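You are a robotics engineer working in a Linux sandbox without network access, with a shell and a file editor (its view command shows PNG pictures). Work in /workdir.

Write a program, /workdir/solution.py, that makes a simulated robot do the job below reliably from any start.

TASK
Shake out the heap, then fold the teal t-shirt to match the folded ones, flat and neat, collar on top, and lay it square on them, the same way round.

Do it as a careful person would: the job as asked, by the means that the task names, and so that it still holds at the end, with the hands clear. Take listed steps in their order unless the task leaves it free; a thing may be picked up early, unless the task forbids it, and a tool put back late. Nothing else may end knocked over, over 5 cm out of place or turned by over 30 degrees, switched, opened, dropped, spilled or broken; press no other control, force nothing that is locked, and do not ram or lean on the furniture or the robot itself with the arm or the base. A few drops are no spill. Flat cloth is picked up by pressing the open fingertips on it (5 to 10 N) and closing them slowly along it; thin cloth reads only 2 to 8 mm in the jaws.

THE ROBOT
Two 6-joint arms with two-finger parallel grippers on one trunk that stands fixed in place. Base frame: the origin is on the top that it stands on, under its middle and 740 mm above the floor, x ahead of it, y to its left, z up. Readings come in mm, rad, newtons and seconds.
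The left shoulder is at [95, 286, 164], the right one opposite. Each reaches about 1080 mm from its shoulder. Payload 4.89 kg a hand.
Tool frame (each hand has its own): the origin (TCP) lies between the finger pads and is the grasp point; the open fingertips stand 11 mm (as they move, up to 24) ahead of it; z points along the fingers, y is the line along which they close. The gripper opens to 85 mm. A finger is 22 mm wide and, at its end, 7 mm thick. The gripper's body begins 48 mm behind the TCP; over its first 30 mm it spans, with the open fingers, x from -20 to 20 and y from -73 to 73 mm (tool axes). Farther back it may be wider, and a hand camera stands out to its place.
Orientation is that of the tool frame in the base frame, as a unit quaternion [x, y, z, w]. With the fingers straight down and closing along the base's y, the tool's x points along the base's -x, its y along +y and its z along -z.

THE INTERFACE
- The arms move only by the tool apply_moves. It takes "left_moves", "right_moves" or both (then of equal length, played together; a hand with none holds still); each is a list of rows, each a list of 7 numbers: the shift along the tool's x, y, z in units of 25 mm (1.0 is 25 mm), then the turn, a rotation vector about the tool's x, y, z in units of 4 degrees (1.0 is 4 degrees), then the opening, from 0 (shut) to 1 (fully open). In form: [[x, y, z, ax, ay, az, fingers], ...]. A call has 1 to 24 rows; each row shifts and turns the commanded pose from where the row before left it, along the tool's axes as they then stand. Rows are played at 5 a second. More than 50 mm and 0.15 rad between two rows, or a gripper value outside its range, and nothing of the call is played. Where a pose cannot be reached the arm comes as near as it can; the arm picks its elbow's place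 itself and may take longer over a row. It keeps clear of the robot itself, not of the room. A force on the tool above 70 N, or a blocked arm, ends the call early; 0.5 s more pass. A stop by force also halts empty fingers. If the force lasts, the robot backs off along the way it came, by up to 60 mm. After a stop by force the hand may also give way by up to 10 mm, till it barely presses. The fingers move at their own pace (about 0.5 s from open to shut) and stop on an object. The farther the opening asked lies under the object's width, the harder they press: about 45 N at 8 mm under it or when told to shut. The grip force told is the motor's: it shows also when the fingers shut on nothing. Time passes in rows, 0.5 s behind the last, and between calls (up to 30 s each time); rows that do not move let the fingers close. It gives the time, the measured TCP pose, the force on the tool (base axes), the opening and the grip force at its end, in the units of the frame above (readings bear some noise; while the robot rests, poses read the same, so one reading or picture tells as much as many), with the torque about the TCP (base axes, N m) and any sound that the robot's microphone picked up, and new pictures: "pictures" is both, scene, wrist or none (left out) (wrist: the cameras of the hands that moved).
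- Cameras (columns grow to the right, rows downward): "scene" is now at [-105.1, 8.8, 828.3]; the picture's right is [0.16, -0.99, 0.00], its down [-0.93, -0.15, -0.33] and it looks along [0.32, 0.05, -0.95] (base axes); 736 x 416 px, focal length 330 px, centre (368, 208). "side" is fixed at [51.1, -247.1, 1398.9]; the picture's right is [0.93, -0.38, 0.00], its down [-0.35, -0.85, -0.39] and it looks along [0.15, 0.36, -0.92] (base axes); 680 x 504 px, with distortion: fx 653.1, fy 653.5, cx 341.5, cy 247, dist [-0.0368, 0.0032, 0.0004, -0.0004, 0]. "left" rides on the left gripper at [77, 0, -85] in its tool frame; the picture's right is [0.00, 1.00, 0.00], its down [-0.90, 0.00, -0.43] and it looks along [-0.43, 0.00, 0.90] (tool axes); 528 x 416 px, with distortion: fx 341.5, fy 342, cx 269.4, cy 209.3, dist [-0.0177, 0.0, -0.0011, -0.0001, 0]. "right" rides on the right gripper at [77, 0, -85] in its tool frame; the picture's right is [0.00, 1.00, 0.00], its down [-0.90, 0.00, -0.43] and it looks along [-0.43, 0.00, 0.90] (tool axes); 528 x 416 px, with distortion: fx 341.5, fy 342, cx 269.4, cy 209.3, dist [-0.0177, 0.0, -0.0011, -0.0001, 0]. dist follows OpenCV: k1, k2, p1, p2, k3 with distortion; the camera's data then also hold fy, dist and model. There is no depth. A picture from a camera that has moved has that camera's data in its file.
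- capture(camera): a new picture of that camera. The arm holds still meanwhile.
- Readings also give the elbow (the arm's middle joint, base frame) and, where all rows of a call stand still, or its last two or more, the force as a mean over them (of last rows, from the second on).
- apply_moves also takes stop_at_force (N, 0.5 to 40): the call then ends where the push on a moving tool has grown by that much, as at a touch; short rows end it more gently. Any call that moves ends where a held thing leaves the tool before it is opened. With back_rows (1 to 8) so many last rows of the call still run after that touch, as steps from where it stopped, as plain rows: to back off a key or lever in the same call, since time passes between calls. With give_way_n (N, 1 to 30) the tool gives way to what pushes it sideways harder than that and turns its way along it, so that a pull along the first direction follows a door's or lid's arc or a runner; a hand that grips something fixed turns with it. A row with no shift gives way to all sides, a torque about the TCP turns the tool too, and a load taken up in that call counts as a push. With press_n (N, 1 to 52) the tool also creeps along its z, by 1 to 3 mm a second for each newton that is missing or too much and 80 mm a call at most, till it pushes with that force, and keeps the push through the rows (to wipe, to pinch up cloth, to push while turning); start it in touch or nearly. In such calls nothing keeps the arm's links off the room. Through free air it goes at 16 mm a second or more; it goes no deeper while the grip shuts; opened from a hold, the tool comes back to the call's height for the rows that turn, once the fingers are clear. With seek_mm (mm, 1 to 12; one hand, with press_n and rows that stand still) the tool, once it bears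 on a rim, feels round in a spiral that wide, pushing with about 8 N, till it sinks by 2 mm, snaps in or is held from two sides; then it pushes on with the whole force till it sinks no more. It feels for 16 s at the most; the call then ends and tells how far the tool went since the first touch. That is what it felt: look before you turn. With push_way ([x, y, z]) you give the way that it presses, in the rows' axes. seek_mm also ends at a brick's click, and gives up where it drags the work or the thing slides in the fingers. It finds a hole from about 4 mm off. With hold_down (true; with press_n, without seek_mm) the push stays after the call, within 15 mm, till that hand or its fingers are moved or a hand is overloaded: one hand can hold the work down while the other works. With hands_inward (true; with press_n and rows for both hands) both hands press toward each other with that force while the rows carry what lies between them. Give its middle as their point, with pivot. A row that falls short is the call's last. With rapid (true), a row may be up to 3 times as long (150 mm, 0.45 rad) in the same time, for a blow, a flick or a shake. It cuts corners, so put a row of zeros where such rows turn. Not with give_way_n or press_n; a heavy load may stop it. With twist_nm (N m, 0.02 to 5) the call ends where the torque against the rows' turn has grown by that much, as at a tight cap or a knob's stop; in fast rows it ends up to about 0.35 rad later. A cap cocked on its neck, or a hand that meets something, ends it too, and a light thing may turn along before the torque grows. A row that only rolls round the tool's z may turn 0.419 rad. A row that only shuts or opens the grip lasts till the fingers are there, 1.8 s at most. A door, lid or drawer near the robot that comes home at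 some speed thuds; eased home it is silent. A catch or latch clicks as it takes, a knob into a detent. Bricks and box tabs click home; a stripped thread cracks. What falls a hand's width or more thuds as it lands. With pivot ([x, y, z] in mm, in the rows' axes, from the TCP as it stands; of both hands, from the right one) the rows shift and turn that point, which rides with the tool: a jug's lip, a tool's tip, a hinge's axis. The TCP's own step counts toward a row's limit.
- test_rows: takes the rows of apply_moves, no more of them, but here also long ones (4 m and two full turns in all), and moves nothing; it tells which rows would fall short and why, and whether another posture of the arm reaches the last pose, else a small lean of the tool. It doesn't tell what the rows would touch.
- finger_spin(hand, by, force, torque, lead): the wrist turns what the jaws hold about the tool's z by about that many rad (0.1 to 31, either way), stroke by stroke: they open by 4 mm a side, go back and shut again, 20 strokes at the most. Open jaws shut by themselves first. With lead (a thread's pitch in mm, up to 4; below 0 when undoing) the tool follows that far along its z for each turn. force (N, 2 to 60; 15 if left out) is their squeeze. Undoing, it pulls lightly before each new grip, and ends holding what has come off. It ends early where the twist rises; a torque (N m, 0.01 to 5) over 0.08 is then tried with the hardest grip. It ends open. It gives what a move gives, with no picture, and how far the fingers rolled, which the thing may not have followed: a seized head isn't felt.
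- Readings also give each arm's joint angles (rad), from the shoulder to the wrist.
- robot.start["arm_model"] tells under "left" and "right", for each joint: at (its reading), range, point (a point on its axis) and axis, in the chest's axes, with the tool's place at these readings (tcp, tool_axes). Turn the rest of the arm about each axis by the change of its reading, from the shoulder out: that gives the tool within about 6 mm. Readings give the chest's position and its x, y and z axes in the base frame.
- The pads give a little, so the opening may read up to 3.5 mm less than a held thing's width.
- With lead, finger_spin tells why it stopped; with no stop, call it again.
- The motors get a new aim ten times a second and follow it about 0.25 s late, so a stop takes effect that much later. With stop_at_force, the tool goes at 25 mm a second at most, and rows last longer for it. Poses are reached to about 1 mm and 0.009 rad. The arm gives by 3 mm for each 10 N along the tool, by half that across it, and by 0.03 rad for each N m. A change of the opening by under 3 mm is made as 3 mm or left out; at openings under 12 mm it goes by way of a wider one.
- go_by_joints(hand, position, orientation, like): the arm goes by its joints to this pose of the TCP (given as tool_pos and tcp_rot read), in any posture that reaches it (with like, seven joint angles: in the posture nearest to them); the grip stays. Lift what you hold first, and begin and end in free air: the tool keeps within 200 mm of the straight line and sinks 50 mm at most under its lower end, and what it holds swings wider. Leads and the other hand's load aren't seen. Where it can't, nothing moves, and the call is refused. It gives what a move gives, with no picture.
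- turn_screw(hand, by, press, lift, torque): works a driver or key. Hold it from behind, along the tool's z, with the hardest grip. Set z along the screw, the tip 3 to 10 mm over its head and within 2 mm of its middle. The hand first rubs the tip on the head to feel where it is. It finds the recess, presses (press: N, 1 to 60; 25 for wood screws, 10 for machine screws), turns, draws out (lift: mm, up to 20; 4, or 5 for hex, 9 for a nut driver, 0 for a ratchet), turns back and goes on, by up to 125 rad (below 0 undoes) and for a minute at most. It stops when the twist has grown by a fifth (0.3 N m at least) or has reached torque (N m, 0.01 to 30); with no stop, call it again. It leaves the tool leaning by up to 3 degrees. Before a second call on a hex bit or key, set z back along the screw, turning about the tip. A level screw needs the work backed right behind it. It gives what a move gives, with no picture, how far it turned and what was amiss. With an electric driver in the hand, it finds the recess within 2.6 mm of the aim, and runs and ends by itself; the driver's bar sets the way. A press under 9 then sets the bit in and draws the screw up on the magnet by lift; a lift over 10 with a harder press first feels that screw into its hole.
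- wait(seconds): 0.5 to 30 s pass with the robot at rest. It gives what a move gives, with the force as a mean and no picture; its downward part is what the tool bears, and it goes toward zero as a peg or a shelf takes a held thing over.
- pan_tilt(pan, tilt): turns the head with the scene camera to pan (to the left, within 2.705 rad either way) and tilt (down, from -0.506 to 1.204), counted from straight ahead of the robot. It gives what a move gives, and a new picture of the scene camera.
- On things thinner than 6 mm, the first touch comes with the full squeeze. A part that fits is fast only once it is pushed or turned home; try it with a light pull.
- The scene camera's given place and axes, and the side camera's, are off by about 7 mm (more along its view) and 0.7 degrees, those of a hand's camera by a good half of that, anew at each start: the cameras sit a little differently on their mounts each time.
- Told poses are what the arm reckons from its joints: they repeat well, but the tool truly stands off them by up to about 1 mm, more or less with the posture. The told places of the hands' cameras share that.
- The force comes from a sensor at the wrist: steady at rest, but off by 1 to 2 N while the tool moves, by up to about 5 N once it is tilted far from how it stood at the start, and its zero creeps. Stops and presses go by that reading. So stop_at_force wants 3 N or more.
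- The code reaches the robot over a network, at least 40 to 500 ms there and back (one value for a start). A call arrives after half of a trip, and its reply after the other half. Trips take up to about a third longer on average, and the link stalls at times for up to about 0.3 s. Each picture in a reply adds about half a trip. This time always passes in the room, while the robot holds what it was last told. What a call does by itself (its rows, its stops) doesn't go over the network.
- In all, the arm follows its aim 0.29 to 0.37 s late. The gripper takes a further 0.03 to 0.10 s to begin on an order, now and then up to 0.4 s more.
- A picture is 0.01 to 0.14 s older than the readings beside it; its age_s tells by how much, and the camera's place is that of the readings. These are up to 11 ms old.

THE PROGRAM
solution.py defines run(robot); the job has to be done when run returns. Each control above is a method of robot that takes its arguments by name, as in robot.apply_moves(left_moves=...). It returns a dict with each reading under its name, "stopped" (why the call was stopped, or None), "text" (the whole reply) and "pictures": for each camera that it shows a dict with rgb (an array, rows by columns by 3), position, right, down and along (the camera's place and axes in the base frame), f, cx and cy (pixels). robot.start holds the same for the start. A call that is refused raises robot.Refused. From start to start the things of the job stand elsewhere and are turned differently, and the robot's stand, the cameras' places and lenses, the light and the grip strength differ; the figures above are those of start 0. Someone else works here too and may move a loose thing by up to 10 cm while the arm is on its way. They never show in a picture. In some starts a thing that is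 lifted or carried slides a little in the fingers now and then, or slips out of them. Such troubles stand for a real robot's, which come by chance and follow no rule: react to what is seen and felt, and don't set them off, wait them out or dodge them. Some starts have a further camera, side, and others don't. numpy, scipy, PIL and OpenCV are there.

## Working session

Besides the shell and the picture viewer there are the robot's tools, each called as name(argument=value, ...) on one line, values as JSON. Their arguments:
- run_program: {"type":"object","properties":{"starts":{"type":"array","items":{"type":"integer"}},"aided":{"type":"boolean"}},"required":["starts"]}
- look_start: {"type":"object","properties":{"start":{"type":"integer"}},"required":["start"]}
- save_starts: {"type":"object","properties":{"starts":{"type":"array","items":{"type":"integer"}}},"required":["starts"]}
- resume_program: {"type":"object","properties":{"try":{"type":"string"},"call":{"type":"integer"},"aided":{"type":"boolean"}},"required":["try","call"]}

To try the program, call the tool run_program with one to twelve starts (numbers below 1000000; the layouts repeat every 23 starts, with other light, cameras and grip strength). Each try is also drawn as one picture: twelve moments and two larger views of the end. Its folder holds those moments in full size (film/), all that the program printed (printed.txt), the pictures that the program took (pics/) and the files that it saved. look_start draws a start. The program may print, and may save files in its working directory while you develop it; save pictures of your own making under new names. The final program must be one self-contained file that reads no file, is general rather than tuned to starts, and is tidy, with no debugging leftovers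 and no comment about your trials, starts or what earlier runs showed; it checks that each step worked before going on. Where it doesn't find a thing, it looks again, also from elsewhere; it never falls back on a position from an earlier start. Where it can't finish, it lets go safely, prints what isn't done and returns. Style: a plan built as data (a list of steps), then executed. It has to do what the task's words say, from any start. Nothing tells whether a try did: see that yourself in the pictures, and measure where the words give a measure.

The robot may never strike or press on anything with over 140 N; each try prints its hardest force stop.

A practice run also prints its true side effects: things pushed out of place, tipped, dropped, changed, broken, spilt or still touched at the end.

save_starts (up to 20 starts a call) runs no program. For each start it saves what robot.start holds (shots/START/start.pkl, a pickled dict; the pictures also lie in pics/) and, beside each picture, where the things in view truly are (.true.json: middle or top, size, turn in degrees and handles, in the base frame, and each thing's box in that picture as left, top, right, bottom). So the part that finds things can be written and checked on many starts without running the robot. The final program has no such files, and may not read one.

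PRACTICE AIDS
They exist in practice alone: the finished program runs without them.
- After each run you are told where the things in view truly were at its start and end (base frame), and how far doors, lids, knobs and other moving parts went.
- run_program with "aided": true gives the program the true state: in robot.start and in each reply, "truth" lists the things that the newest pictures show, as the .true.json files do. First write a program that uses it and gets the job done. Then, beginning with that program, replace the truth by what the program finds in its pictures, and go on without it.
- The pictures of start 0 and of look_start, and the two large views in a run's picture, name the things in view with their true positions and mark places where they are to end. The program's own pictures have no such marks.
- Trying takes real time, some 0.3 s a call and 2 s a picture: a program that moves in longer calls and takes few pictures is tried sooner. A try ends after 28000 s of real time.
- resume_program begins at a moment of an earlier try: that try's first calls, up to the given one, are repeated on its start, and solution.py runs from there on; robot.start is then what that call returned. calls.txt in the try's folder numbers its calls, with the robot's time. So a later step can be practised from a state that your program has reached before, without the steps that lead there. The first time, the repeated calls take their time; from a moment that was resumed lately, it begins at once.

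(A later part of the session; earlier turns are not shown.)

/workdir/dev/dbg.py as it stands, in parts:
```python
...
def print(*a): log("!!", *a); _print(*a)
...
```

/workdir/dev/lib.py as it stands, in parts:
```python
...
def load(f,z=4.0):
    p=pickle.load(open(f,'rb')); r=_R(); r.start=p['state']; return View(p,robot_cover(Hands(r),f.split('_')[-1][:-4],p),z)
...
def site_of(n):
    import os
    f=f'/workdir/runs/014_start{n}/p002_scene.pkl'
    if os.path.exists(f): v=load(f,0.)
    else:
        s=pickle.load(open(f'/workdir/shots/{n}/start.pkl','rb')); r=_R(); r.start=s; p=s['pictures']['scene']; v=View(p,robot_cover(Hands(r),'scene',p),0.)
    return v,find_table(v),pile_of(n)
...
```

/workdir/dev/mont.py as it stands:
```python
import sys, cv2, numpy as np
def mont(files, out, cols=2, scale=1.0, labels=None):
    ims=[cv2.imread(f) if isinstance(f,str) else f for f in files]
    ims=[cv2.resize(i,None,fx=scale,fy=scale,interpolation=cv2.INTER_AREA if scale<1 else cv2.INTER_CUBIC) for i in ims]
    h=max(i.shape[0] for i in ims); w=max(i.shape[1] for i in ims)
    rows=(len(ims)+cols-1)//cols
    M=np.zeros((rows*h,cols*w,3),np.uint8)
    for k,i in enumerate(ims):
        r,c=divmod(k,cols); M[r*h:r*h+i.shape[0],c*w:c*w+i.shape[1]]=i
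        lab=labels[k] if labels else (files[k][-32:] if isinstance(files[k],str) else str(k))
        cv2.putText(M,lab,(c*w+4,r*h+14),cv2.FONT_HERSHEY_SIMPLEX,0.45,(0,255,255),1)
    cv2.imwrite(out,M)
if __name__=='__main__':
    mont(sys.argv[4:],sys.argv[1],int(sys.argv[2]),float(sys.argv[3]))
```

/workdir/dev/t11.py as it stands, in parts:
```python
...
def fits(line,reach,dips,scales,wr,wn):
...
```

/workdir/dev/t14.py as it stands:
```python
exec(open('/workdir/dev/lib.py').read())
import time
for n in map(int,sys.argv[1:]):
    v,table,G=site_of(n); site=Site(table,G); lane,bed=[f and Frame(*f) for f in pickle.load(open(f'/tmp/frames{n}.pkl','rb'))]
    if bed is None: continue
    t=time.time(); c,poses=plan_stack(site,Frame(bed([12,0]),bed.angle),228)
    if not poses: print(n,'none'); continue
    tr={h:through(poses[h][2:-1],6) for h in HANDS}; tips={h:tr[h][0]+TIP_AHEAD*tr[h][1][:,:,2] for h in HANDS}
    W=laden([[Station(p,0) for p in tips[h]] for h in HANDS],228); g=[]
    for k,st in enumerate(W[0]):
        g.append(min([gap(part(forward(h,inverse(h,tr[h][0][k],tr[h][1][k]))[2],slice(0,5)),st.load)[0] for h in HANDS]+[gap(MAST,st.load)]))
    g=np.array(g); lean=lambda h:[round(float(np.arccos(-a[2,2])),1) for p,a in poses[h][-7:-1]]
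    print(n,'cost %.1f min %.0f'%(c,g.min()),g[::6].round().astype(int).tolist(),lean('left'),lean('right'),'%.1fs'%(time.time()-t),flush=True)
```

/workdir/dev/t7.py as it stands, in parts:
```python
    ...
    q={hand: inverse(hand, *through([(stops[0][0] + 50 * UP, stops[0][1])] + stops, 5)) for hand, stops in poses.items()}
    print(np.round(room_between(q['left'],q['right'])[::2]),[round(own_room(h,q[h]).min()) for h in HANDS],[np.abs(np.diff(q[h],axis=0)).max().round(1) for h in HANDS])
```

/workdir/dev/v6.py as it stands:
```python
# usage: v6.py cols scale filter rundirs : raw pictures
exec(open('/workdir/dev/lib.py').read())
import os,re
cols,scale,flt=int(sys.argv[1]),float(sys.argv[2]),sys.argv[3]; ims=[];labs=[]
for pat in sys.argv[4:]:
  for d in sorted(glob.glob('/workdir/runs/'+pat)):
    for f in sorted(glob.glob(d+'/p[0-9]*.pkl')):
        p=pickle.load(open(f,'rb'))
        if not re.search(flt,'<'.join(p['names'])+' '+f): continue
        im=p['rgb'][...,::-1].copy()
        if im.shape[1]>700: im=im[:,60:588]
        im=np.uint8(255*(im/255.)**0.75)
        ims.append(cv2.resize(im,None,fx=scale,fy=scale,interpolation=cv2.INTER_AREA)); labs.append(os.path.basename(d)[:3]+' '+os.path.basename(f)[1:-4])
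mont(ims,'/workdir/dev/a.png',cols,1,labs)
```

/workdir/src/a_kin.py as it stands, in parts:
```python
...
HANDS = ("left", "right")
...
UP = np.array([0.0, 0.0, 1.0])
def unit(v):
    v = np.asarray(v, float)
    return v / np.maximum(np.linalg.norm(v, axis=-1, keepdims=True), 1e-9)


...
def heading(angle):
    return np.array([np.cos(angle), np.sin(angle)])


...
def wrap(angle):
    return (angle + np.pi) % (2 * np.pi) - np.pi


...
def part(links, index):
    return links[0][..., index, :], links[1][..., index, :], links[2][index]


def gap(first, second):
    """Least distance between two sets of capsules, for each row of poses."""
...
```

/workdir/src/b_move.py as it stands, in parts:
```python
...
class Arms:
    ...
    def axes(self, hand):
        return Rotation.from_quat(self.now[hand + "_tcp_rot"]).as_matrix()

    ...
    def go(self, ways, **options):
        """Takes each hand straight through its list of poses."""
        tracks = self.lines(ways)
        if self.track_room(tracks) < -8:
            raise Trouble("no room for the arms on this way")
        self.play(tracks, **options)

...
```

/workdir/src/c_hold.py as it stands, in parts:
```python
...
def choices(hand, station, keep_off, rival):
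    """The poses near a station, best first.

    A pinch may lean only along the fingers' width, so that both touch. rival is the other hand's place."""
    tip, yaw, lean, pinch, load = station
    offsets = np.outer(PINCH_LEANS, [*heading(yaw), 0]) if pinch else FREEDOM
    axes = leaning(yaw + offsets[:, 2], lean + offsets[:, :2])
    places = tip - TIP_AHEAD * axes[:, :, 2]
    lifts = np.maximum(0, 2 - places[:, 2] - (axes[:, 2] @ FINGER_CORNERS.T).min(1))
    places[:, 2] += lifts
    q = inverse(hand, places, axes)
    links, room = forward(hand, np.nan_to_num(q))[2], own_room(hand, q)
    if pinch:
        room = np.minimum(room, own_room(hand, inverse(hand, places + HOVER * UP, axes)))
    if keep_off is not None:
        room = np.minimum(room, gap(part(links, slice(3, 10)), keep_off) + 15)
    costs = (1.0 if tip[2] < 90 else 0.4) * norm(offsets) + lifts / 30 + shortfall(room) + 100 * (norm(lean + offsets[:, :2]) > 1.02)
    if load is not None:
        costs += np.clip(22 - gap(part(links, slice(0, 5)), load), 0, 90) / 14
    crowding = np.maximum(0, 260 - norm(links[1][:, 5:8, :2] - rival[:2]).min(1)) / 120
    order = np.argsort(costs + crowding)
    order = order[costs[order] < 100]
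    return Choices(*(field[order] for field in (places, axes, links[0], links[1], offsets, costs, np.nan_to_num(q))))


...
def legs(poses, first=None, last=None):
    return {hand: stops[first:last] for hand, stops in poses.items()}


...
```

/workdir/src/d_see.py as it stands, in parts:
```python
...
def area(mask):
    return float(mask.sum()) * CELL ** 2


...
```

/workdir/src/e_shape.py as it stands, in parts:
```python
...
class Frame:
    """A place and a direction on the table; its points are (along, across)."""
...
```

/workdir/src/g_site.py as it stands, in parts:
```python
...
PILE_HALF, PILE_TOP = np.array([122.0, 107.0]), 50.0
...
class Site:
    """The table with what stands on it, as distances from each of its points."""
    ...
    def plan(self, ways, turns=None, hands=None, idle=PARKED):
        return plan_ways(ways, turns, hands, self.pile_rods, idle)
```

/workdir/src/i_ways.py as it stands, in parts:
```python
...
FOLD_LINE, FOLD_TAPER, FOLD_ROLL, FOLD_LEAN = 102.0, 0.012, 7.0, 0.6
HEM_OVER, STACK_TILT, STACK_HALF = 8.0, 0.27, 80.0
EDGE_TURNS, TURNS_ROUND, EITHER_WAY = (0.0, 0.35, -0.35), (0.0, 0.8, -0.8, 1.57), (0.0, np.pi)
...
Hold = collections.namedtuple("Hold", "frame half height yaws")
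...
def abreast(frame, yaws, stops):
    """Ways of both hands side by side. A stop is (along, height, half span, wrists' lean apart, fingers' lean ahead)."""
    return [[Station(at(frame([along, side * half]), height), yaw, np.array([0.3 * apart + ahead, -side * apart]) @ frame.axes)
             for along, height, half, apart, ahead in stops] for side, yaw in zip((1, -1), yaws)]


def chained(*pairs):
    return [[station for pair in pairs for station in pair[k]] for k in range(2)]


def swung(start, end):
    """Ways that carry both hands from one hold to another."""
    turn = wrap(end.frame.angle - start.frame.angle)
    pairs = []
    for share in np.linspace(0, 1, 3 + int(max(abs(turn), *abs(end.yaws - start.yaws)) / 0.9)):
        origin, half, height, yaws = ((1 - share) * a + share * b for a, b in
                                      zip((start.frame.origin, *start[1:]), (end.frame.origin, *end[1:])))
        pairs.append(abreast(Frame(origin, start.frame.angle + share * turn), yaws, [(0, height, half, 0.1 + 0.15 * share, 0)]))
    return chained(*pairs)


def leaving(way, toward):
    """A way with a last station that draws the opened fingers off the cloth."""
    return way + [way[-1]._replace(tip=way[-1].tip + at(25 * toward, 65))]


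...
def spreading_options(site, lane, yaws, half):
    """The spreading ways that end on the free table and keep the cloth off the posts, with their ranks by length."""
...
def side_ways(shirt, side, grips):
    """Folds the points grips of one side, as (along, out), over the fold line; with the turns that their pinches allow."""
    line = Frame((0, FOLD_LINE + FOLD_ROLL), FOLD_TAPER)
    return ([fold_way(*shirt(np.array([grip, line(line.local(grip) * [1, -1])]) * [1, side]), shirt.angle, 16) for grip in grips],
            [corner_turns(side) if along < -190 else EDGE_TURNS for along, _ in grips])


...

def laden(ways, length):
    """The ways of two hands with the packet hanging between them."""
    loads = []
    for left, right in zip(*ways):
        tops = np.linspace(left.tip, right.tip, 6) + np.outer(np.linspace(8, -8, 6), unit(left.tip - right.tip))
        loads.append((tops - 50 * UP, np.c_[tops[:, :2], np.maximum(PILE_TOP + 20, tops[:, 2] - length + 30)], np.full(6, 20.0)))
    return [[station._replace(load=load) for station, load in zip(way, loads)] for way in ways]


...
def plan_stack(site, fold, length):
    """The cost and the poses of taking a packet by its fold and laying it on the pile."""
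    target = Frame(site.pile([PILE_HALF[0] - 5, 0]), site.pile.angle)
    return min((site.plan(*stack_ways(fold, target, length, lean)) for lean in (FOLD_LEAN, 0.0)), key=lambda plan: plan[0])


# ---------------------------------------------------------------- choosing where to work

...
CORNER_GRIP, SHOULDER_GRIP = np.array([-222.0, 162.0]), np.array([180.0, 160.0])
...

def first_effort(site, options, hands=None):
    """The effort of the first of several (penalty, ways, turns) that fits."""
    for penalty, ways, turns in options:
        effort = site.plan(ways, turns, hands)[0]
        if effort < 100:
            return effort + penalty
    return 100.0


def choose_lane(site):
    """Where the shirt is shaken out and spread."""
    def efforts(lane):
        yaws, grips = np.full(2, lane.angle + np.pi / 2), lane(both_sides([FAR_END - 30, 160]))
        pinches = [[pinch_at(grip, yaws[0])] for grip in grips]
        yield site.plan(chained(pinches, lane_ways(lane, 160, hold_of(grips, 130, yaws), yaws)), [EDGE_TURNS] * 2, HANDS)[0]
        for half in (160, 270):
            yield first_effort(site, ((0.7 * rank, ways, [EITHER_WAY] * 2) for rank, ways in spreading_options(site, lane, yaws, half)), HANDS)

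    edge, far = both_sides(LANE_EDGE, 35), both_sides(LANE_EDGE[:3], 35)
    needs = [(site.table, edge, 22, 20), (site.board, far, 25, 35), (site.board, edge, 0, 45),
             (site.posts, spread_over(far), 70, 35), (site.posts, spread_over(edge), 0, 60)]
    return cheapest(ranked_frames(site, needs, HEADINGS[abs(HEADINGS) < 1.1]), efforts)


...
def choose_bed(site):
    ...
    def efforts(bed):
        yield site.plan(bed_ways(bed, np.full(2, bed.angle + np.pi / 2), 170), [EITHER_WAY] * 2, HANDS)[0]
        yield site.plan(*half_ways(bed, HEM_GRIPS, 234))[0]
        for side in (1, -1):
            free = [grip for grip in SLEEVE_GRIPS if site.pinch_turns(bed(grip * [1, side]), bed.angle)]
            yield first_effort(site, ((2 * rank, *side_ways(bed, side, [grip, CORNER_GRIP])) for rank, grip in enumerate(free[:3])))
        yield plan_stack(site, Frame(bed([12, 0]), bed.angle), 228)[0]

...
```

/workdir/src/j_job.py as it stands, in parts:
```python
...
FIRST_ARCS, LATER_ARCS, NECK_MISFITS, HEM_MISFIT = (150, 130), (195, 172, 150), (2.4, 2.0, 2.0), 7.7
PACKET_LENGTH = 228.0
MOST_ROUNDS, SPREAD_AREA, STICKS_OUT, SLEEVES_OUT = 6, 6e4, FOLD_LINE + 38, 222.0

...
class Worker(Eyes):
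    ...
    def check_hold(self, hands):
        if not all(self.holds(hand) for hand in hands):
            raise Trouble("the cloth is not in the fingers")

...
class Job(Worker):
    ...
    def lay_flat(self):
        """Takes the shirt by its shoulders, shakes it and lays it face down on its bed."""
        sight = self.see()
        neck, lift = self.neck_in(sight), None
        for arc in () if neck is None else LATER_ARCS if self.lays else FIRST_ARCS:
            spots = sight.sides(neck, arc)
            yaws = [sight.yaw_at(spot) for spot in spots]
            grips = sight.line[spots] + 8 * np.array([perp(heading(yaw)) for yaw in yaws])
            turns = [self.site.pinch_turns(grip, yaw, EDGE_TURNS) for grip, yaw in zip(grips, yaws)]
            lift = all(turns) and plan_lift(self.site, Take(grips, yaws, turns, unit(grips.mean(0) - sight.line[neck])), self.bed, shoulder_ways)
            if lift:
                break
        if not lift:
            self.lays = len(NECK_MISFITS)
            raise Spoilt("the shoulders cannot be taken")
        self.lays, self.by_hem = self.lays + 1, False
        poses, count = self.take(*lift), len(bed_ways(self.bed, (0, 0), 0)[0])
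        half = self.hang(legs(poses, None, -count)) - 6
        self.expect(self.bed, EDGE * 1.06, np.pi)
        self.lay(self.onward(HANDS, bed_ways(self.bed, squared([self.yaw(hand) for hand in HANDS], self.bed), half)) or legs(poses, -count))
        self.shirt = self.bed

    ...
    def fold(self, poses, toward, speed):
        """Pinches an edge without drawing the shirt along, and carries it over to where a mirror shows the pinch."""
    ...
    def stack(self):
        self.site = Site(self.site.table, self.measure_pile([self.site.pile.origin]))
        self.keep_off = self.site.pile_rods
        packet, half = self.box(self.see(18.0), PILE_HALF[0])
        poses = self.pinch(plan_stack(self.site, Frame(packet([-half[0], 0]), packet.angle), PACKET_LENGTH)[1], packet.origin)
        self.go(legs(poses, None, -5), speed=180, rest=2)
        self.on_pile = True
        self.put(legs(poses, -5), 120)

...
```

```bash
cd /workdir; grep -v truth runs/021_start106/log.txt | cut -c1-170 | grep -E 'approach<pinch.*<_go|squeeze|fit_box|neatness|stack2|!!' | grep -v travel; python3 dev/v6.py 5 0.7 'shots|neatness' 021_start106; cp dev/a.png dev/b.png;  ROW=1 HALF=270 python3 dev/v2.py 5 1.35 'see<(check_flat|fold|stack)|neatness' 021_start106
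```

```text
#6 t=180.2 real=19 cpu=2  approach<pinch<fold<fold_side<_go_on | l [152, -188, 4] F[-0.2, 0.9, 2.2] w42.4 | r [499, -257, 4] F[-0.6, 0.0, 2.3] w41.6
#7 t=187.5 real=74 cpu=2  squeeze<pinch<fold<fold_side<_go_on | l [153, -170, 6] F[1.1, 0.7, 7.8] w4.8 | r [502, -239, 5] F[-0.3, -1.1, 7.0] w5.1
#14 t=204.7 real=139 cpu=2  approach<pinch<fold<fold_side<_go_on | l [544, 160, 3] F[-0.4, 0.7, 1.7] w42.4 | r [183, 139, 3] F[-0.3, 0.1, 1.6] w42.9
#15 t=211.9 real=179 cpu=2  squeeze<pinch<fold<fold_side<_go_on | l [543, 142, 5] F[1.4, 1.6, 7.3] w5.1 | r [181, 121, 4] F[0.3, -0.1, 6.5] w4.5
     fit_box [386. -42.] -4 size [459. 211.] out 13 in -15
#22 t=227.2 real=216 cpu=3  approach<pinch<fold<fold_half<_go_on | l [171, 50, 4] F[-0.2, 0.2, 4.1] w42.9 | r [154, -108, 4] F[-0.8, 1.5, 5.2] w42.9
#23 t=234.5 real=261 cpu=3  squeeze<pinch<fold<fold_half<_go_on | l [188, 48, 6] F[-1.4, -1.0, 6.6] w5.1 | r [173, -109, 6] F[-1.5, 1.3, 7.0] w3.5
#28 t=246.1 real=319 cpu=3 right look<see<stack2
     fit_box [519. -52.] -3 size [229. 207.] out 5 in -6
#30 t=252.3 real=328 cpu=5  approach<pinch<stack2 | l [419, 33, 12] F[-0.1, 1.3, 0.5] w41.9 | r [410, -126, 13] F[0.3, -0.1, 0.8] w41.6
#31 t=259.6 real=383 cpu=5  squeeze<pinch<stack2 | l [438, 32, 12] F[-1.6, 2.0, 6.7] w8.3 | r [431, -127, 9] F[-1.5, -0.3, 6.3] w8.8
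#32 t=265.4 real=419 cpu=5  stack2 | l [347, 438, 327] F[0.4, -2.0, 0.6] w7.7 | r [283, 294, 327] F[1.3, 1.5, 1.4] w8.0
#33 t=268.3 real=434 cpu=5  stack2 | l [242, 488, 303] F[2.2, -1.4, 2.6] w7.2 | r [176, 342, 304] F[0.2, 1.0, 1.4] w7.7
#34 t=268.3 real=437 cpu=5 left shots<stack2
#35 t=268.3 real=441 cpu=5 right shots<stack2
#36 t=268.3 real=444 cpu=5 scene shots<stack2
#37 t=272.4 real=457 cpu=5  stack2 | l [311, 457, 190] F[0.9, -0.6, 1.3] w7.2 | r [245, 311, 190] F[-0.8, 0.3, 2.1] w7.7
#38 t=272.4 real=459 cpu=5 left shots<stack2
#39 t=272.4 real=463 cpu=5 right shots<stack2
#40 t=272.4 real=466 cpu=5 scene shots<stack2
#41 t=276.9 real=485 cpu=5  put<stack2 | l [442, 397, 68] F[0.7, -0.1, 1.5] w7.2 | r [376, 250, 68] F[-2.1, 0.6, 2.7] w7.7
#42 t=278.4 real=492 cpu=5  grip<put<stack2 | l [442, 397, 68] F[1.2, -0.1, 1.6] w33.9 | r [376, 250, 68] F[-1.6, 0.2, 2.2] w33.6
#43 t=280.0 real=499 cpu=5  put<stack2 | l [465, 387, 133] F[1.8, -0.2, 1.5] w33.9 | r [399, 241, 133] F[-1.3, 0.1, 1.8] w33.6
#45 t=283.1 real=502 cpu=6 left look<neatness
     fit_box [323. 368.] 335 size [231. 216.] out 9 in -12
     neatness [-95.66, -0.97, 0.06, 7.31, 9.32]
```

View /workdir/dev/b.png

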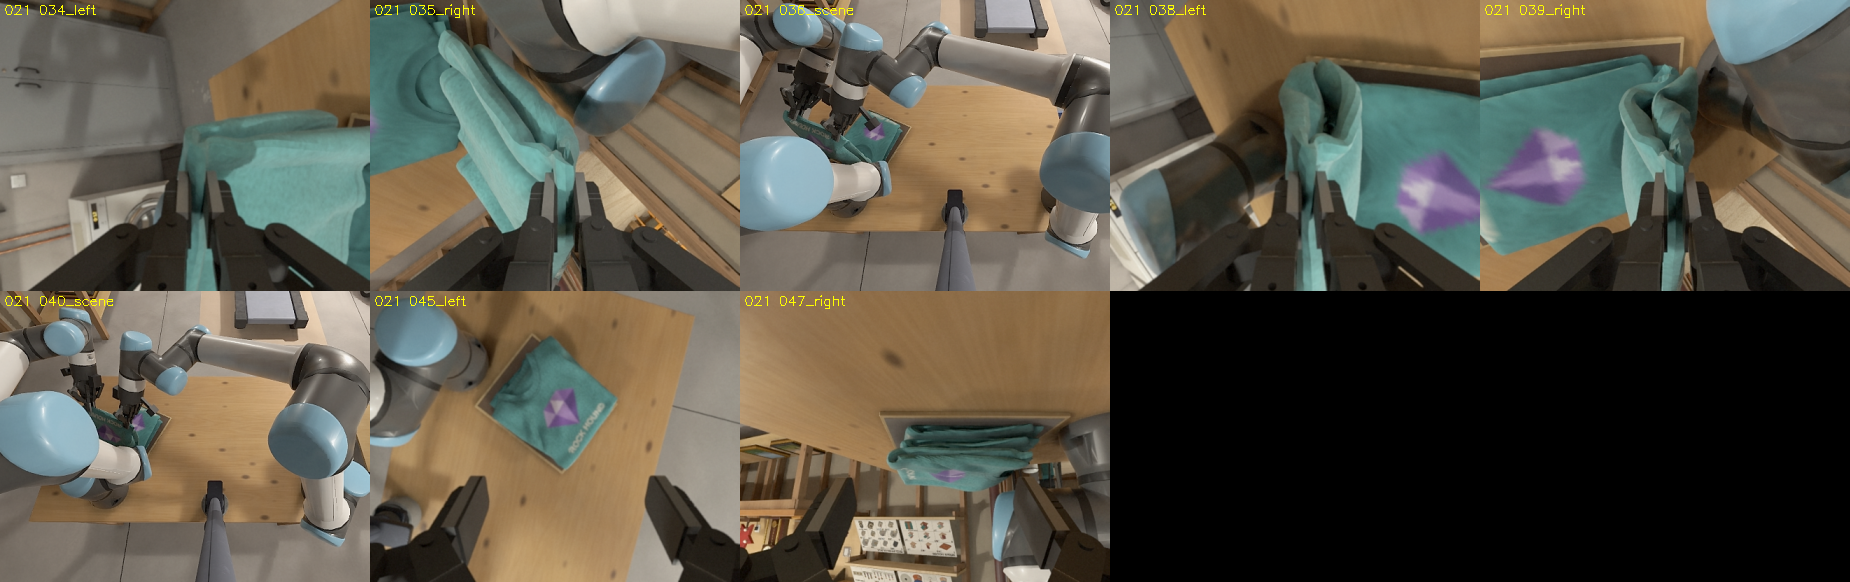

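View /workdir/dev/a.png

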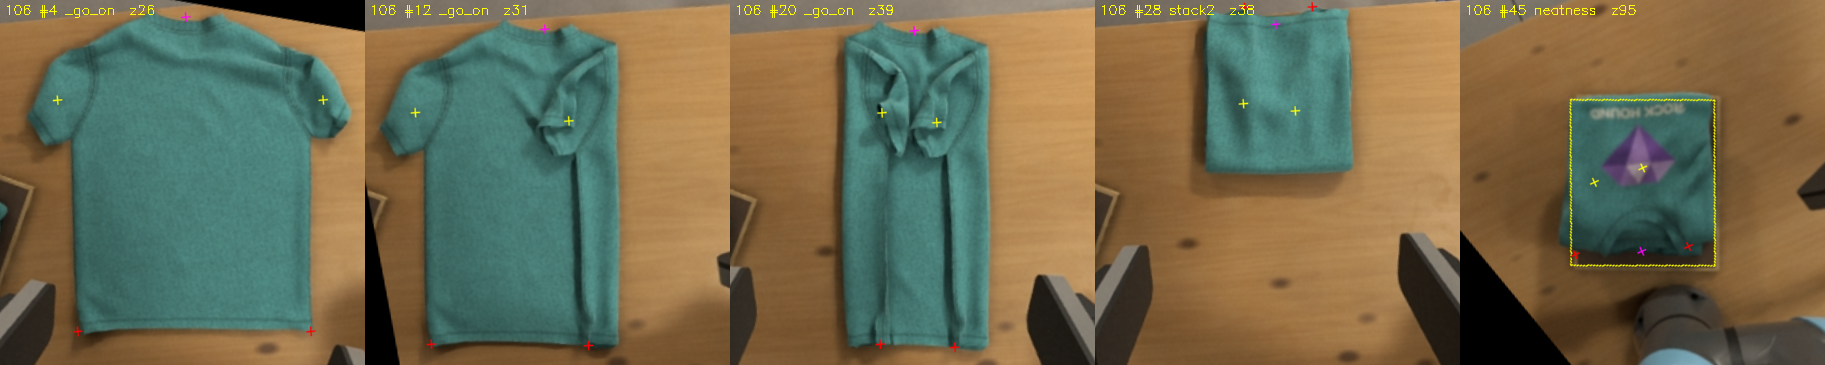

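```bash
cd /workdir && cat > /tmp/q13.py <<'E'
exec(open('/workdir/dev/lib.py').read())
def show(poses):
    for h in HANDS:
        out=[]
        for (p,a),(pl,al),(pr,ar) in zip(poses[h],poses['left'],poses['right']):
            line=unit(pl+22*al[:,2]-pr-22*ar[:,2]); 
            side=np.arcsin(a[:,2]@line); twist=np.arcsin(a[:,1]@line); pitch=np.arctan2(a[:,2]@np.cross(line,UP),-a[2,2])
            out.append('%4.0f %3.0f %3.0f'%tuple(np.degrees([pitch,side,twist])))
        print('  ',h[0],' |'.join(out))
for n in map(int,sys.argv[1:]):
    v,table,G=site_of(n); site=Site(table,G); lane,bed=[f and Frame(*f) for f in pickle.load(open(f'/tmp/frames{n}.pkl','rb'))]
    c,poses=plan_stack(site,Frame(bed([25,0]),bed.angle),228); print(n,round(c,1))
    if poses: show(poses)
E
python3 /tmp/q13.py 14 4 11 1 18 5 0 3 7 6
```

```text
14 4.7
   l   15   0  -0 |   2 -21   0 |   4 -26   1 |   9 -30   2 |  -4 -34  -1 | -56  10   5 | -56  10   5 | -34  -4  -1 | -37  -4  -1 | -34   0   0 | -38  -9  -3
   r   15   0  -0 |  -2  21  -0 |  -0  26  -0 |  -2  30  -1 |  -5  33  -1 | -34  18  -5 | -34  18  -5 | -29   9  -2 | -32   9  -3 | -39   9  -3 | -39   9  -3
4 3.6
   l   15   0   0 |   4 -20   1 |   6 -26   1 |   6 -30   1 |   4 -14   1 |  -1  21   0 |  -1  21   0 |   0   0   0 |   0   0   0 |   0   0   0 |   1 -21   0
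   r   15   0  -0 |  -4  20  -1 |  -2  26  -0 |   1  31   0 |   4  35   1 |  -1  21  -0 |  -1  21  -0 |  -1  21  -0 |  -1  21  -0 |  -1  21  -0 |  -1  21  -0
11 3.5
   l   15  -0  -0 |  -0 -21  -0 |   2 -26   0 |   2 -31   0 |   3 -25   1 | -26 -10  -2 | -26 -10  -2 | -28 -20  -5 | -32 -19  -5 | -34   0  -0 | -43  -6  -2
   r   15  -0   0 |   0  21   0 |   2  26   0 |   5  31   1 |   6  24   1 | -23  10  -2 | -23  10  -2 | -23  10  -2 | -26  10  -2 | -18  12  -2 |  -8  20  -1
1 3.4
   l   16 -17   2 |   9 -19   1 |  11 -24   2 |   6 -30   1 |   4 -14   1 | -24  -0  -0 | -24  -0  -0 | -26 -10  -2 | -33 -19  -5 | -37  -9  -3 | -37  -9  -3
   r   16 -17  -2 |  -4   9  -0 |  -3  15  -0 |   1  31   0 |   7  24   1 | -22  10  -2 | -22  10  -2 | -22  10  -2 | -26  10  -2 | -34   0   0 | -34   0   0
18 5.0
   l   15   0   0 |   4 -20   1 |   6 -26   1 |   2 -20   0 |   1 -24   0 | -15  30   3 | -15  30   3 |  -9  -4  -0 |  -8 -19  -1 |   0  -0  -0 |   4  -9   0
   r   15   0  -0 |  -4  20  -1 |  -2  26  -0 |   6  31   1 |  13  33   3 | -15  30  -3 | -15  30  -3 |  -9  19  -1 |  -9  19  -1 |   4  10   0 |   8  19   1
5 3.9
   l   16  -8   1 | -11 -18  -2 |  -9 -23  -2 | -10 -27  -2 |   4  -4   0 |  14  15  -2 |  14  15  -2 |  -1  10   0 |   0   0  -0 |   0   0  -0 |   1 -10   0
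   r   16  -8  -1 |  -6  20  -1 |  -4  26  -1 |  -0  30  -0 |   4  25   1 |  -1  10  -0 |  -1  10  -0 |  -1  21  -0 |  -1  21  -0 |  -1  21  -0 |  -1  21  -0
0 3.4
   l   15   0  -0 |   4 -20   1 |   6 -26   1 |   9 -30   2 |  24 -22  33 | -29  -9  -2 | -29  -9  -2 | -29  -9  -2 | -32  -9  -3 | -34  -0   0 | -39  -9  -3
   r   15   0   0 |  -4  20  -1 |  -2  26  -0 |  -3  30  -1 |   1  24   0 | -28   9  -2 | -28   9  -2 | -28   9  -2 | -31   9  -3 | -38   9  -3 | -38   9  -3
3 3.1
   l   15   0  -0 |  -0 -21  -0 |   2 -26   0 |   5 -31   1 |  -9 -31  -2 | -37 -16  -5 | -37 -16  -5 | -37 -16  -5 | -34  -8  -2 | -34   0  -0 | -41  -8  -3
   r   15   0   0 |   0  21   0 |   2  26   0 |   2  31   0 |   3  25   1 | -26  10  -2 | -26  10  -2 | -26  10  -2 | -29  10  -3 | -36  10  -3 | -36  10  -3
7 3.0
   l   15   0  -0 |   4 -10   0 |   5 -15   1 |   7 -20   1 |   8 -24   2 | -29  -9  -2 | -29  -9  -2 | -35 -17  -5 | -32  -9  -3 | -34   0  -0 | -39  -8  -3
   r   15   0 -34 |  -4  10 -34 |  -2  15 -33 |  -0  20 -32 |   1  24 -31 | -32  19 -37 | -32  19 -37 | -32  19 -37 | -31   9 -36 | -38   9 -37 | -38   9 -37
6 11.4
   l  -18 -34   4 | -12 -17   2 |   2 -26  -0 | -48 -22   9 |   9 -27  -2 |  -4 -33   1 | -18 -31   4 | -12 -17   2 | -12 -17   2 | -12 -17   2 | -12 -17   2 | -33  -6   2 | -33  -6   2
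   r  -38 -26  38 | -40  24  23 | -47  -2  35 | -47  23  22 |  -1  20  32 |   4  19  33 |  23  -4  33 |   0   0  34 |   0   0  34 |   9  -6  34 |  40 -24  23 |  29 -18  28 |  29 -18  28
```

```bash
cd /workdir && python3 - <<'E'
s=open('src/c_hold.py').read()
s=s.replace('''        costs += np.clip(22 - gap(part(links, slice(0, 5)), load), 0, 90) / 14
''','''        costs += np.clip(32 - gap(part(links, slice(0, 5)), load), 0, 90) / 18 + abs(offsets[:, :2] @ heading(yaw)) + abs(offsets[:, 2])
''')
open('src/c_hold.py','w').write(s)
s=open('src/i_ways.py').read()
a=s.index("def laden"); b=s.index("# ---------------------------------------------------------------- choosing where")
s=s[:a]+'''def laden(ways):
    """The ways of two hands with the packet hanging between them."""
    loads = []
    for left, right in zip(*ways):
        tops = np.linspace(left.tip, right.tip, 6) + np.outer(np.linspace(8, -8, 6), unit(left.tip - right.tip))
        loads.append((tops - 50 * UP, np.c_[tops[:, :2], np.maximum(PILE_TOP + 20, tops[:, 2] - PACKET_HANG + 20)], np.full(6, 20.0)))
    return [[station._replace(load=load) for station, load in zip(way, loads)] for way in ways]


def stack_ways(fold, pile, most_lean):
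    """Turns the packet over like a page, from the frame at the middle of its fold onto the pile."""
    yaws, landing = np.full(2, fold.angle + np.pi / 2), Frame(pile([LANDING_AT, 0]), pile.angle)
    turned = yaws + wrap(pile.angle - fold.angle)
    taken = abreast(fold, yaws, [(10, 12, STACK_HALF, 0.1, 0.24), (74, 170, STACK_HALF, 0.1, 0)])
    carried = swung(Hold(Frame(fold([124, 0]), fold.angle), STACK_HALF, 335, yaws),
                    Hold(Frame(landing([140, 0]), pile.angle), STACK_HALF, 335, turned), 0.1)
    laid = abreast(landing, turned, [(along * PACKET_HANG, PILE_TOP + up * PACKET_HANG, STACK_HALF, 0.1, -most_lean * lean) for along, up, lean in
                                     ((0, 1.14, 0.3), (0.12, 0.92, 0.4), (0.5, 0.64, 0.6), (0.84, 0.28, 0.85), (1, 0.08, 1))])
    ways = chained(taken, laden(chained(carried, laid)))
    return [leaving([way[0]._replace(pinch=True)] + way[1:], pile.axes[0]) for way in ways], [(0.0, -0.6), (0.0, 0.6)]


def first_plan(site, options, hands=None):
    """The cost and the poses of the first of several (penalty, ways, turns) that fits."""
    for penalty, ways, turns in options:
        cost, poses = site.plan(ways, turns, hands)
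        if poses:
            return cost + penalty, poses
    return 100.0, None


def plan_stack(site, fold):
    return first_plan(site, ((rank, *stack_ways(fold, site.pile, lean)) for rank, lean in enumerate((FOLD_LEAN, 0.0))))


'''+s[b:]
a=s.index("def first_effort"); b=s.index("def choose_lane")
s=s[:a]+s[b:]
s=s.replace("yield first_effort(site, ((0.7 * rank, ways, [EITHER_WAY] * 2) for rank, ways in spreading_options(site, lane, yaws, half)), HANDS)","yield first_plan(site, ((0.7 * rank, ways, [EITHER_WAY] * 2) for rank, ways in spreading_options(site, lane, yaws, half)), HANDS)[0]")
s=s.replace("yield first_effort(site, ((2 * rank, *side_ways(bed, side, [grip, CORNER_GRIP])) for rank, grip in enumerate(free[:3])))","yield first_plan(site, ((2 * rank, *side_ways(bed, side, [grip, CORNER_GRIP])) for rank, grip in enumerate(free[:3])))[0]")
s=s.replace("plan_stack(site, Frame(bed([12, 0]), bed.angle), 228)[0]","plan_stack(site, Frame(bed([15, 0]), bed.angle))[0]")
s=s.replace("def swung(start, end):","def swung(start, end, apart=0.25):").replace("[(0, height, half, 0.1 + 0.15 * share, 0)]","[(0, height, half, 0.1 + (apart - 0.1) * share, 0)]")
s=s.replace("HEM_OVER, STACK_TILT, STACK_HALF = 8.0, 0.27, 80.0","HEM_OVER, STACK_HALF, PACKET_HANG, LANDING_AT = 8.0, 80.0, 219.0, -116.0")
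open('src/i_ways.py','w').write(s)
s=open('src/j_job.py').read()
s=s.replace("PACKET_LENGTH = 228.0\n","").replace(", PACKET_LENGTH)[1]",")[1]")
s=s.replace("LATER_ARCS if self.lays else FIRST_ARCS:","LATER_ARCS if self.lays or area(sight.cloth) > 1.45e5 else FIRST_ARCS:")
s=s.replace("self.go(legs(poses, None, -5), speed=180, rest=2)","self.go(legs(poses, None, -5), speed=180, rest=2)\n        self.check_hold(HANDS)")
open('src/j_job.py','w').write(s)
s=open('dev/t14.py').read()
s=s.replace("bed.angle),228)","bed.angle))").replace("in HANDS],228)","in HANDS])").replace("bed([12,0])","bed([15,0])")
open('dev/t14.py','w').write(s)
E
sed -i 's/bed.angle),228)/bed.angle))/' /tmp/q13.py; export OMP_NUM_THREADS=1; (python3 /tmp/q13.py 14 4 11 18 5 0 6 22 > /tmp/a.txt & python3 dev/t14.py 1 4 5 6 11 12 13 14 16 18 20 21 22 > /tmp/b.txt; wait); cat /tmp/a.txt /tmp/b.txt
```

```text
14 6.2
   l   16  -6 -33 |   4 -26 -30 |   2  -6 -34 |   2  -6 -34 | -42  10 -30 | -52   9 -29 | -55   9 -29 | -38   2 -34 | -28  -6 -36 | -33  -5 -36 | -33  -5 -36
   r   16   6   1 |  -0  26  -0 |   2   6   0 |   2   6   0 |   2   6   0 |  -9   6  -0 | -12   6  -1 | -29   9  -2 | -28   6  -1 | -33   5  -2 | -33   5  -2
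4 3.9
   l   16  -6 -33 |   6 -26 -29 |   2  -6 -34 |   2  -6 -34 |   2  -6 -34 | -45  23 -23 | -37  16 -28 | -19  -6 -35 | -28  -6 -36 | -33  -5 -36 | -33  -5 -36
   r   16   6   1 |  -2  26  -0 |   2   6   0 |   2   6   0 |   2   6   0 |  -2  13  -0 |  -5  13  -1 | -19   6  -1 | -28   6  -1 | -33   5  -2 | -33   5  -2
11 2.7
   l   16  -6   1 |   2 -26   0 |   2  -6   0 |   2  -6   0 |   2  -6   0 |  -9  -6  -0 | -12  -6  -1 | -19  -6  -1 | -28  -6  -1 | -33  -5  -2 | -33  -5  -2
   r   16   6 -33 |   2  26 -30 |   2   6 -34 |   2   6 -34 |  10  12 -33 |  -9   6 -35 | -12   6 -35 | -19   6 -35 | -20  12 -36 | -17  18 -35 | -17  18 -35
18 8.1
   l   16  -6   1 |   6 -26   1 |   2  -6   0 |   2  -6   0 |   2  -6   0 | -31  35   8 | -27  24   5 | -19  -6  -1 | -28  -6  -1 | -33  -5  -2 | -33  -5  -2
   r   15  -3  -0 |  -0  16  -0 |   2   6   0 |   2   6   0 |  21  14   2 |  35  23   7 |  19  19   3 |  12  19   2 |   3  19   0 |  -2  19  -0 |  10  24   2
5 3.8
   l   16  -6   1 |   8 -26   2 |   2  -6   0 |   2  -6   0 |   2  -6   0 |  14  19  -2 |  11  19  -2 | -12   2   0 | -28  -6  -1 | -33  -5  -2 | -33  -5  -2
   r   15  -3  -0 |  -1  16  -0 |   2   6   0 |   2   6   0 |   2   6   0 |  -9   6  -0 | -12   6  -1 | -19   6  -1 | -28   6  -1 | -33   5  -2 | -33   5  -2
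0 2.5
   l   16  -6   1 |   4 -16   0 |   2  -6   0 |   2  -6   0 |  -8  -9  -1 | -28 -12  -3 | -32 -12  -3 | -19  -6  -1 | -28  -6  -1 | -33  -5  -2 | -33  -5  -2
   r   16   6   1 |  -0  16  -0 |   2   6   0 |   2   6   0 |  -8  10  -1 | -18  10  -2 | -22  10  -2 | -29  10  -2 | -28   6  -1 | -33   5  -2 | -33   5  -2
6 11.3
   l  -20 -47   6 |   5 -38  -1 |   0 -16  -0 |   2 -15  -0 |  -4 -16   1 |  -9 -13   1 | -22  -9   2 | -12 -10   1 |  -8 -10   1 |  -1 -10   0 |  -5 -12   1 |   0 -12  -0 | -13 -14   2
   r  -16   4  34 | -34  -0  34 | -47  -2  35 |  -2   6  34 |  -2   6  34 |  -2   6  34 |  15  -6  33 |  26  -6  33 |  29  -6  33 |  47 -11  29 |  56 -11  28 |  50  -5  32 |  50  -5  32
22 11.1
   l  -20 -47   6 |   5 -38  -1 |   0 -16  -0 |   2 -15  -0 |  -4 -16   1 | -10 -13   1 | -22  -8   2 | -22  -8   2 | -22  -8   2 | -22  -8   2 | -22  -8   2 | -22  -8   2 | -22  -8   2
   r  -16   4  34 | -34  -0  34 | -47  -2  35 |  -2   6  34 |  -2   6  34 |  -2   6  34 |  15  -7  33 |  15  -7  33 |  15  -7  33 |  15  -7  33 |  37 -20  26 |  37 -20  26 |  37 -20  26
1 cost 1.9 min 31 [180, 261, 137, 31, 40, 112, 205, 239] [0.1, 0.1, 0.1, 0.3, 0.5, 0.6] [0.1, 0.2, 0.2, 0.3, 0.5, 0.6] 0.7s
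4 cost 3.7 min 27 [291, 287, 94, 27, 44, 80, 186, 223] [0.1, 0.9, 0.7, 0.3, 0.5, 0.6] [0.1, 0.2, 0.2, 0.3, 0.5, 0.6] 0.9s
5 cost 3.9 min 25 [262, 221, 42, 25, 34, 51, 132, 167] [0.1, 0.4, 0.4, 0.2, 0.5, 0.6] [0.1, 0.2, 0.2, 0.3, 0.5, 0.6] 0.8s
6 cost 11.9 min 46 [189, 204, 110, 132, 46, 136, 119, 65, 47, 52] [0.4, 0.3, 0.2, 0.2, 0.2, 0.2] [0.3, 0.5, 0.5, 0.8, 1.0, 0.9] 0.8s
11 cost 2.7 min 29 [290, 289, 194, 29, 68, 176, 274, 232] [0.1, 0.2, 0.2, 0.3, 0.5, 0.6] [0.3, 0.2, 0.2, 0.3, 0.4, 0.4] 0.8s
12 cost 3.4 min 37 [290, 286, 143, 37, 53, 110, 216, 227] [0.1, 0.9, 0.7, 0.3, 0.5, 0.6] [0.1, 0.1, 0.1, 0.3, 0.5, 0.6] 0.9s
13 cost 1.8 min 27 [290, 287, 171, 27, 45, 154, 256, 229] [0.1, 0.3, 0.2, 0.3, 0.5, 0.6] [0.1, 0.2, 0.2, 0.3, 0.5, 0.6] 0.9s
14 cost 6.2 min 4 [291, 285, 143, 4, 32, 99, 180, 216] [0.7, 0.9, 1.0, 0.7, 0.5, 0.6] [0.1, 0.2, 0.2, 0.5, 0.5, 0.6] 0.9s
16 cost 1.6 min 31 [290, 288, 166, 31, 39, 147, 247, 236] [0.1, 0.3, 0.2, 0.3, 0.5, 0.6] [0.1, 0.2, 0.2, 0.3, 0.5, 0.6] 0.9s
18 cost 8.1 min 41 [290, 243, 93, 41, 44, 80, 190, 226] [0.1, 0.8, 0.6, 0.3, 0.5, 0.6] [0.4, 0.7, 0.5, 0.4, 0.3, 0.3] 0.7s
20 cost 3.0 min 34 [290, 290, 167, 34, 64, 144, 238, 242] [0.1, 0.3, 0.4, 0.3, 0.5, 0.6] [0.1, 0.2, 0.2, 0.3, 0.3, 0.3] 0.8s
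21 cost 3.6 min 27 [291, 286, 115, 27, 39, 108, 214, 216] [0.1, 0.7, 0.5, 0.3, 0.5, 0.6] [0.1, 0.3, 0.4, 0.3, 0.5, 0.6] 0.9s
22 cost 11.2 min 47 [189, 204, 118, 140, 56, 152, 130, 73, 49, 47] [0.4, 0.4, 0.4, 0.4, 0.4, 0.4] [0.3, 0.3, 0.3, 0.3, 0.7, 0.7] 2.4s
```

```bash
cd /workdir && python3 - <<'E'
s=open('src/i_ways.py').read()
s=s.replace('''    ways = chained(taken, laden(chained(carried, laid)))
    return [leaving([way[0]._replace(pinch=True)] + way[1:], pile.axes[0]) for way in ways], [(0.0, -0.6), (0.0, 0.6)]''','''    return [leaving([way[0]._replace(pinch=True, load=None)] + way[1:], pile.axes[0]) for way in laden(chained(taken, carried, laid))]''')
s=s.replace('''    return first_plan(site, ((rank, *stack_ways(fold, site.pile, lean)) for rank, lean in enumerate((FOLD_LEAN, 0.0))))''','''    options = itertools.product((None, [(0.0, -0.6), (0.0, 0.6)]), (FOLD_LEAN, 0.0))
    return first_plan(site, ((rank, stack_ways(fold, site.pile, lean), turns) for rank, (turns, lean) in enumerate(options)))''')
open('src/i_ways.py','w').write(s)
E
export OMP_NUM_THREADS=1; (python3 /tmp/q13.py 14 4 11 18 5 7 6 22 > /tmp/a.txt & python3 dev/t14.py 0 1 2 3 4 5 6 7 8 9 11 12 13 14 15 16 17 18 19 20 21 22 > /tmp/b.txt; wait); cat /tmp/a.txt /tmp/b.txt
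```

```text
14 6.5
   l   16  -6  -1 |   2  -6  -0 |   2  -6  -0 |   2  -6  -0 |   2  -6  -0 | -52   9  -4 | -55   9  -5 | -19  -6   1 | -28  -6   1 | -33  -5   2 | -33  -5   2
   r   16  14   2 |  12   7   1 |  12   7   1 |  12   8   1 |  11  10   1 |   1  10   0 |  -3  10  -0 | -10  10  -1 | -18  10  -2 | -23  10  -2 | -23  10  -2
4 3.1
   l   16  -6   1 |   2  -6   0 |   2  -6   0 |   2  -6   0 |   2  -6   0 | -45  23   9 | -13  15   2 | -19  -6  -1 | -28  -6  -1 | -33  -5  -2 | -33  -5  -2
   r   16   6   1 |   2   6   0 |   2   6   0 |   2   6   0 |   2   6   0 |  -2  13  -0 |  -5  13  -1 | -19   6  -1 | -28   6  -1 | -33   5  -2 | -33   5  -2
11 1.7
   l   16  -6   1 |   2  -6   0 |   2  -6   0 |   2  -6   0 |   2  -6   0 |  -9  -6  -0 | -12  -6  -1 | -19  -6  -1 | -28  -6  -1 | -33  -5  -2 | -33  -5  -2
   r   16   6   1 |   2   6   0 |   2   6   0 |   2   6   0 |  12   4   0 |  -9   6  -0 | -12   6  -1 | -19   6  -1 | -20  12  -2 | -17  18  -3 | -17  18  -3
18 7.3
   l   16  -6   1 |   2  -6   0 |   2  -6   0 |   2  -6   0 |   2  -6   0 | -31  35   8 | -27  24   5 | -19  -6  -1 | -28  -6  -1 | -33  -5  -2 | -33  -5  -2
   r   15  -3  -0 |   2   6   0 |   2   6   0 |   2   6   0 |  21  14   2 |  35  23   7 |  19  19   3 |  12  19   2 |   3  19   0 |  -2  19  -0 |  10  24   2
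5 3.1
   l   16  -6   1 |   2  -6   0 |   2  -6   0 |   2  -6   0 |   2  -6   0 |  14  19  -2 |  11  19  -2 | -12   2   0 | -28  -6  -1 | -33  -5  -2 | -33  -5  -2
   r   15  -3  -0 |   2   6   0 |   2   6   0 |   2   6   0 |   2   6   0 |  -9   6  -0 | -12   6  -1 | -19   6  -1 | -28   6  -1 | -33   5  -2 | -33   5  -2
7 1.3
   l   16  -6   1 |   2  -6   0 |   2  -6   0 |   2  -6   0 |   2  -6   0 |  -9  -6  -0 | -12  -6  -1 | -19  -6  -1 | -28  -6  -1 | -33  -5  -2 | -33  -5  -2
   r   15  -3  -0 |   2   6   0 |   2   6   0 |   2   6   0 |   2   6   0 | -18  10  -2 | -21  10  -2 | -19   6  -1 | -28   6  -1 | -33   5  -2 | -33   5  -2
6 13.7
   l  -20 -47   6 |   0 -16  -0 |   0 -16  -0 |   2 -15  -0 |  -4 -16   1 |  -9 -13   1 | -22  -9   2 | -12 -10   1 |  -8 -10   1 |  -1 -10   0 |  -5 -12   1 |   0 -12  -0 | -13 -14   2
   r  -16   4  34 | -31  24  25 | -47  -2  35 |  -2   6  34 |  -2   6  34 |  -2   6  34 |  15  -6  33 |  26  -6  33 |  29  -6  33 |  47 -11  29 |  56 -11  28 |  50  -5  32 |  50  -5  32
22 13.6
   l  -20 -47   6 |   0 -16  -0 |   0 -16  -0 |   2 -15  -0 |  -4 -16   1 | -10 -13   1 | -22  -8   2 | -22  -8   2 | -22  -8   2 | -22  -8   2 | -22  -8   2 | -22  -8   2 | -22  -8   2
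   r  -16   4  34 | -31  24  25 | -47  -2  35 |  -2   6  34 |  -2   6  34 |  -2   6  34 |  15  -7  33 |  15  -7  33 |  15  -7  33 |  15  -7  33 |  37 -20  26 |  37 -20  26 |  37 -20  26
0 cost 2.3 min 191 [191, 279, 276, 246, 244, 263, 245, 196] [0.2, 0.5, 0.6, 0.3, 0.5, 0.6] [0.2, 0.4, 0.4, 0.5, 0.5, 0.6] 0.3s
1 cost 1.7 min 31 [180, 261, 137, 31, 40, 112, 205, 239] [0.1, 0.1, 0.1, 0.3, 0.5, 0.6] [0.1, 0.2, 0.2, 0.3, 0.5, 0.6] 0.4s
2 cost 1.5 min 136 [240, 256, 196, 136, 153, 208, 250, 202] [0.1, 0.5, 0.6, 0.5, 0.5, 0.6] [0.2, 0.4, 0.2, 0.3, 0.5, 0.6] 0.3s
3 cost 0.9 min 116 [227, 252, 216, 116, 138, 211, 253, 206] [0.3, 0.4, 0.4, 0.3, 0.5, 0.6] [0.1, 0.2, 0.2, 0.3, 0.5, 0.6] 0.3s
4 cost 3.1 min 27 [291, 287, 94, 27, 36, 80, 186, 223] [0.1, 0.9, 0.3, 0.3, 0.5, 0.6] [0.1, 0.2, 0.2, 0.3, 0.5, 0.6] 0.4s
5 cost 3.2 min 25 [262, 221, 42, 25, 34, 51, 132, 167] [0.1, 0.4, 0.4, 0.2, 0.5, 0.6] [0.1, 0.2, 0.2, 0.3, 0.5, 0.6] 0.4s
6 none
7 cost 1.6 min 171 [171, 215, 279, 178, 204, 271, 256, 209] [0.1, 0.2, 0.2, 0.3, 0.5, 0.6] [0.1, 0.4, 0.4, 0.3, 0.5, 0.6] 0.4s
8 cost 0.7 min 196 [215, 280, 295, 196, 219, 269, 253, 205] [0.1, 0.2, 0.2, 0.3, 0.5, 0.6] [0.2, 0.3, 0.4, 0.3, 0.5, 0.6] 0.3s
9 cost 0.0 min 193 [201, 281, 283, 193, 225, 278, 265, 220] [0.1, 0.2, 0.2, 0.3, 0.5, 0.6] [0.1, 0.2, 0.2, 0.3, 0.5, 0.6] 0.3s
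11 cost 1.7 min 29 [290, 289, 194, 29, 68, 176, 274, 232] [0.1, 0.2, 0.2, 0.3, 0.5, 0.6] [0.2, 0.2, 0.2, 0.3, 0.4, 0.4] 0.3s
12 cost 2.5 min 35 [290, 286, 125, 37, 35, 110, 216, 227] [0.1, 0.9, 0.5, 0.3, 0.5, 0.6] [0.1, 0.1, 0.3, 0.3, 0.5, 0.6] 0.4s
13 cost 1.0 min 27 [290, 287, 171, 27, 45, 154, 256, 229] [0.1, 0.3, 0.2, 0.3, 0.5, 0.6] [0.1, 0.2, 0.2, 0.3, 0.5, 0.6] 0.4s
14 cost 6.5 min 4 [281, 269, 75, 4, 32, 69, 180, 216] [0.1, 0.9, 1.0, 0.3, 0.5, 0.6] [0.3, 0.2, 0.2, 0.2, 0.4, 0.4] 0.4s
15 cost 0.0 min 124 [210, 239, 277, 124, 159, 261, 266, 222] [0.1, 0.2, 0.2, 0.3, 0.5, 0.6] [0.1, 0.2, 0.2, 0.3, 0.5, 0.6] 0.3s
16 cost 0.6 min 31 [290, 288, 166, 31, 39, 147, 247, 236] [0.1, 0.3, 0.2, 0.3, 0.5, 0.6] [0.1, 0.2, 0.2, 0.3, 0.5, 0.6] 0.4s
17 cost 1.7 min 145 [171, 213, 280, 145, 189, 277, 265, 220] [0.1, 0.2, 0.4, 0.3, 0.5, 0.6] [0.1, 0.2, 0.2, 0.3, 0.5, 0.6] 0.4s
18 cost 7.3 min 41 [290, 243, 93, 41, 44, 80, 190, 226] [0.1, 0.8, 0.6, 0.3, 0.5, 0.6] [0.4, 0.7, 0.5, 0.4, 0.3, 0.3] 0.3s
19 cost 1.0 min 175 [189, 250, 282, 175, 207, 279, 266, 221] [0.1, 0.1, 0.3, 0.3, 0.5, 0.6] [0.1, 0.2, 0.2, 0.3, 0.5, 0.6] 0.3s
20 cost 1.9 min 34 [290, 290, 167, 34, 64, 144, 238, 242] [0.1, 0.3, 0.4, 0.3, 0.5, 0.6] [0.1, 0.2, 0.2, 0.3, 0.3, 0.3] 0.3s
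21 cost 4.1 min 27 [283, 270, 115, 27, 39, 113, 216, 214] [0.1, 0.7, 0.5, 0.5, 0.7, 0.8] [0.3, 0.4, 0.3, 0.3, 0.5, 0.6] 0.4s
22 cost 13.6 min 47 [189, 204, 118, 140, 56, 152, 130, 73, 49, 47] [0.4, 0.4, 0.4, 0.4, 0.4, 0.4] [0.3, 0.3, 0.3, 0.3, 0.7, 0.7] 4.6s
```

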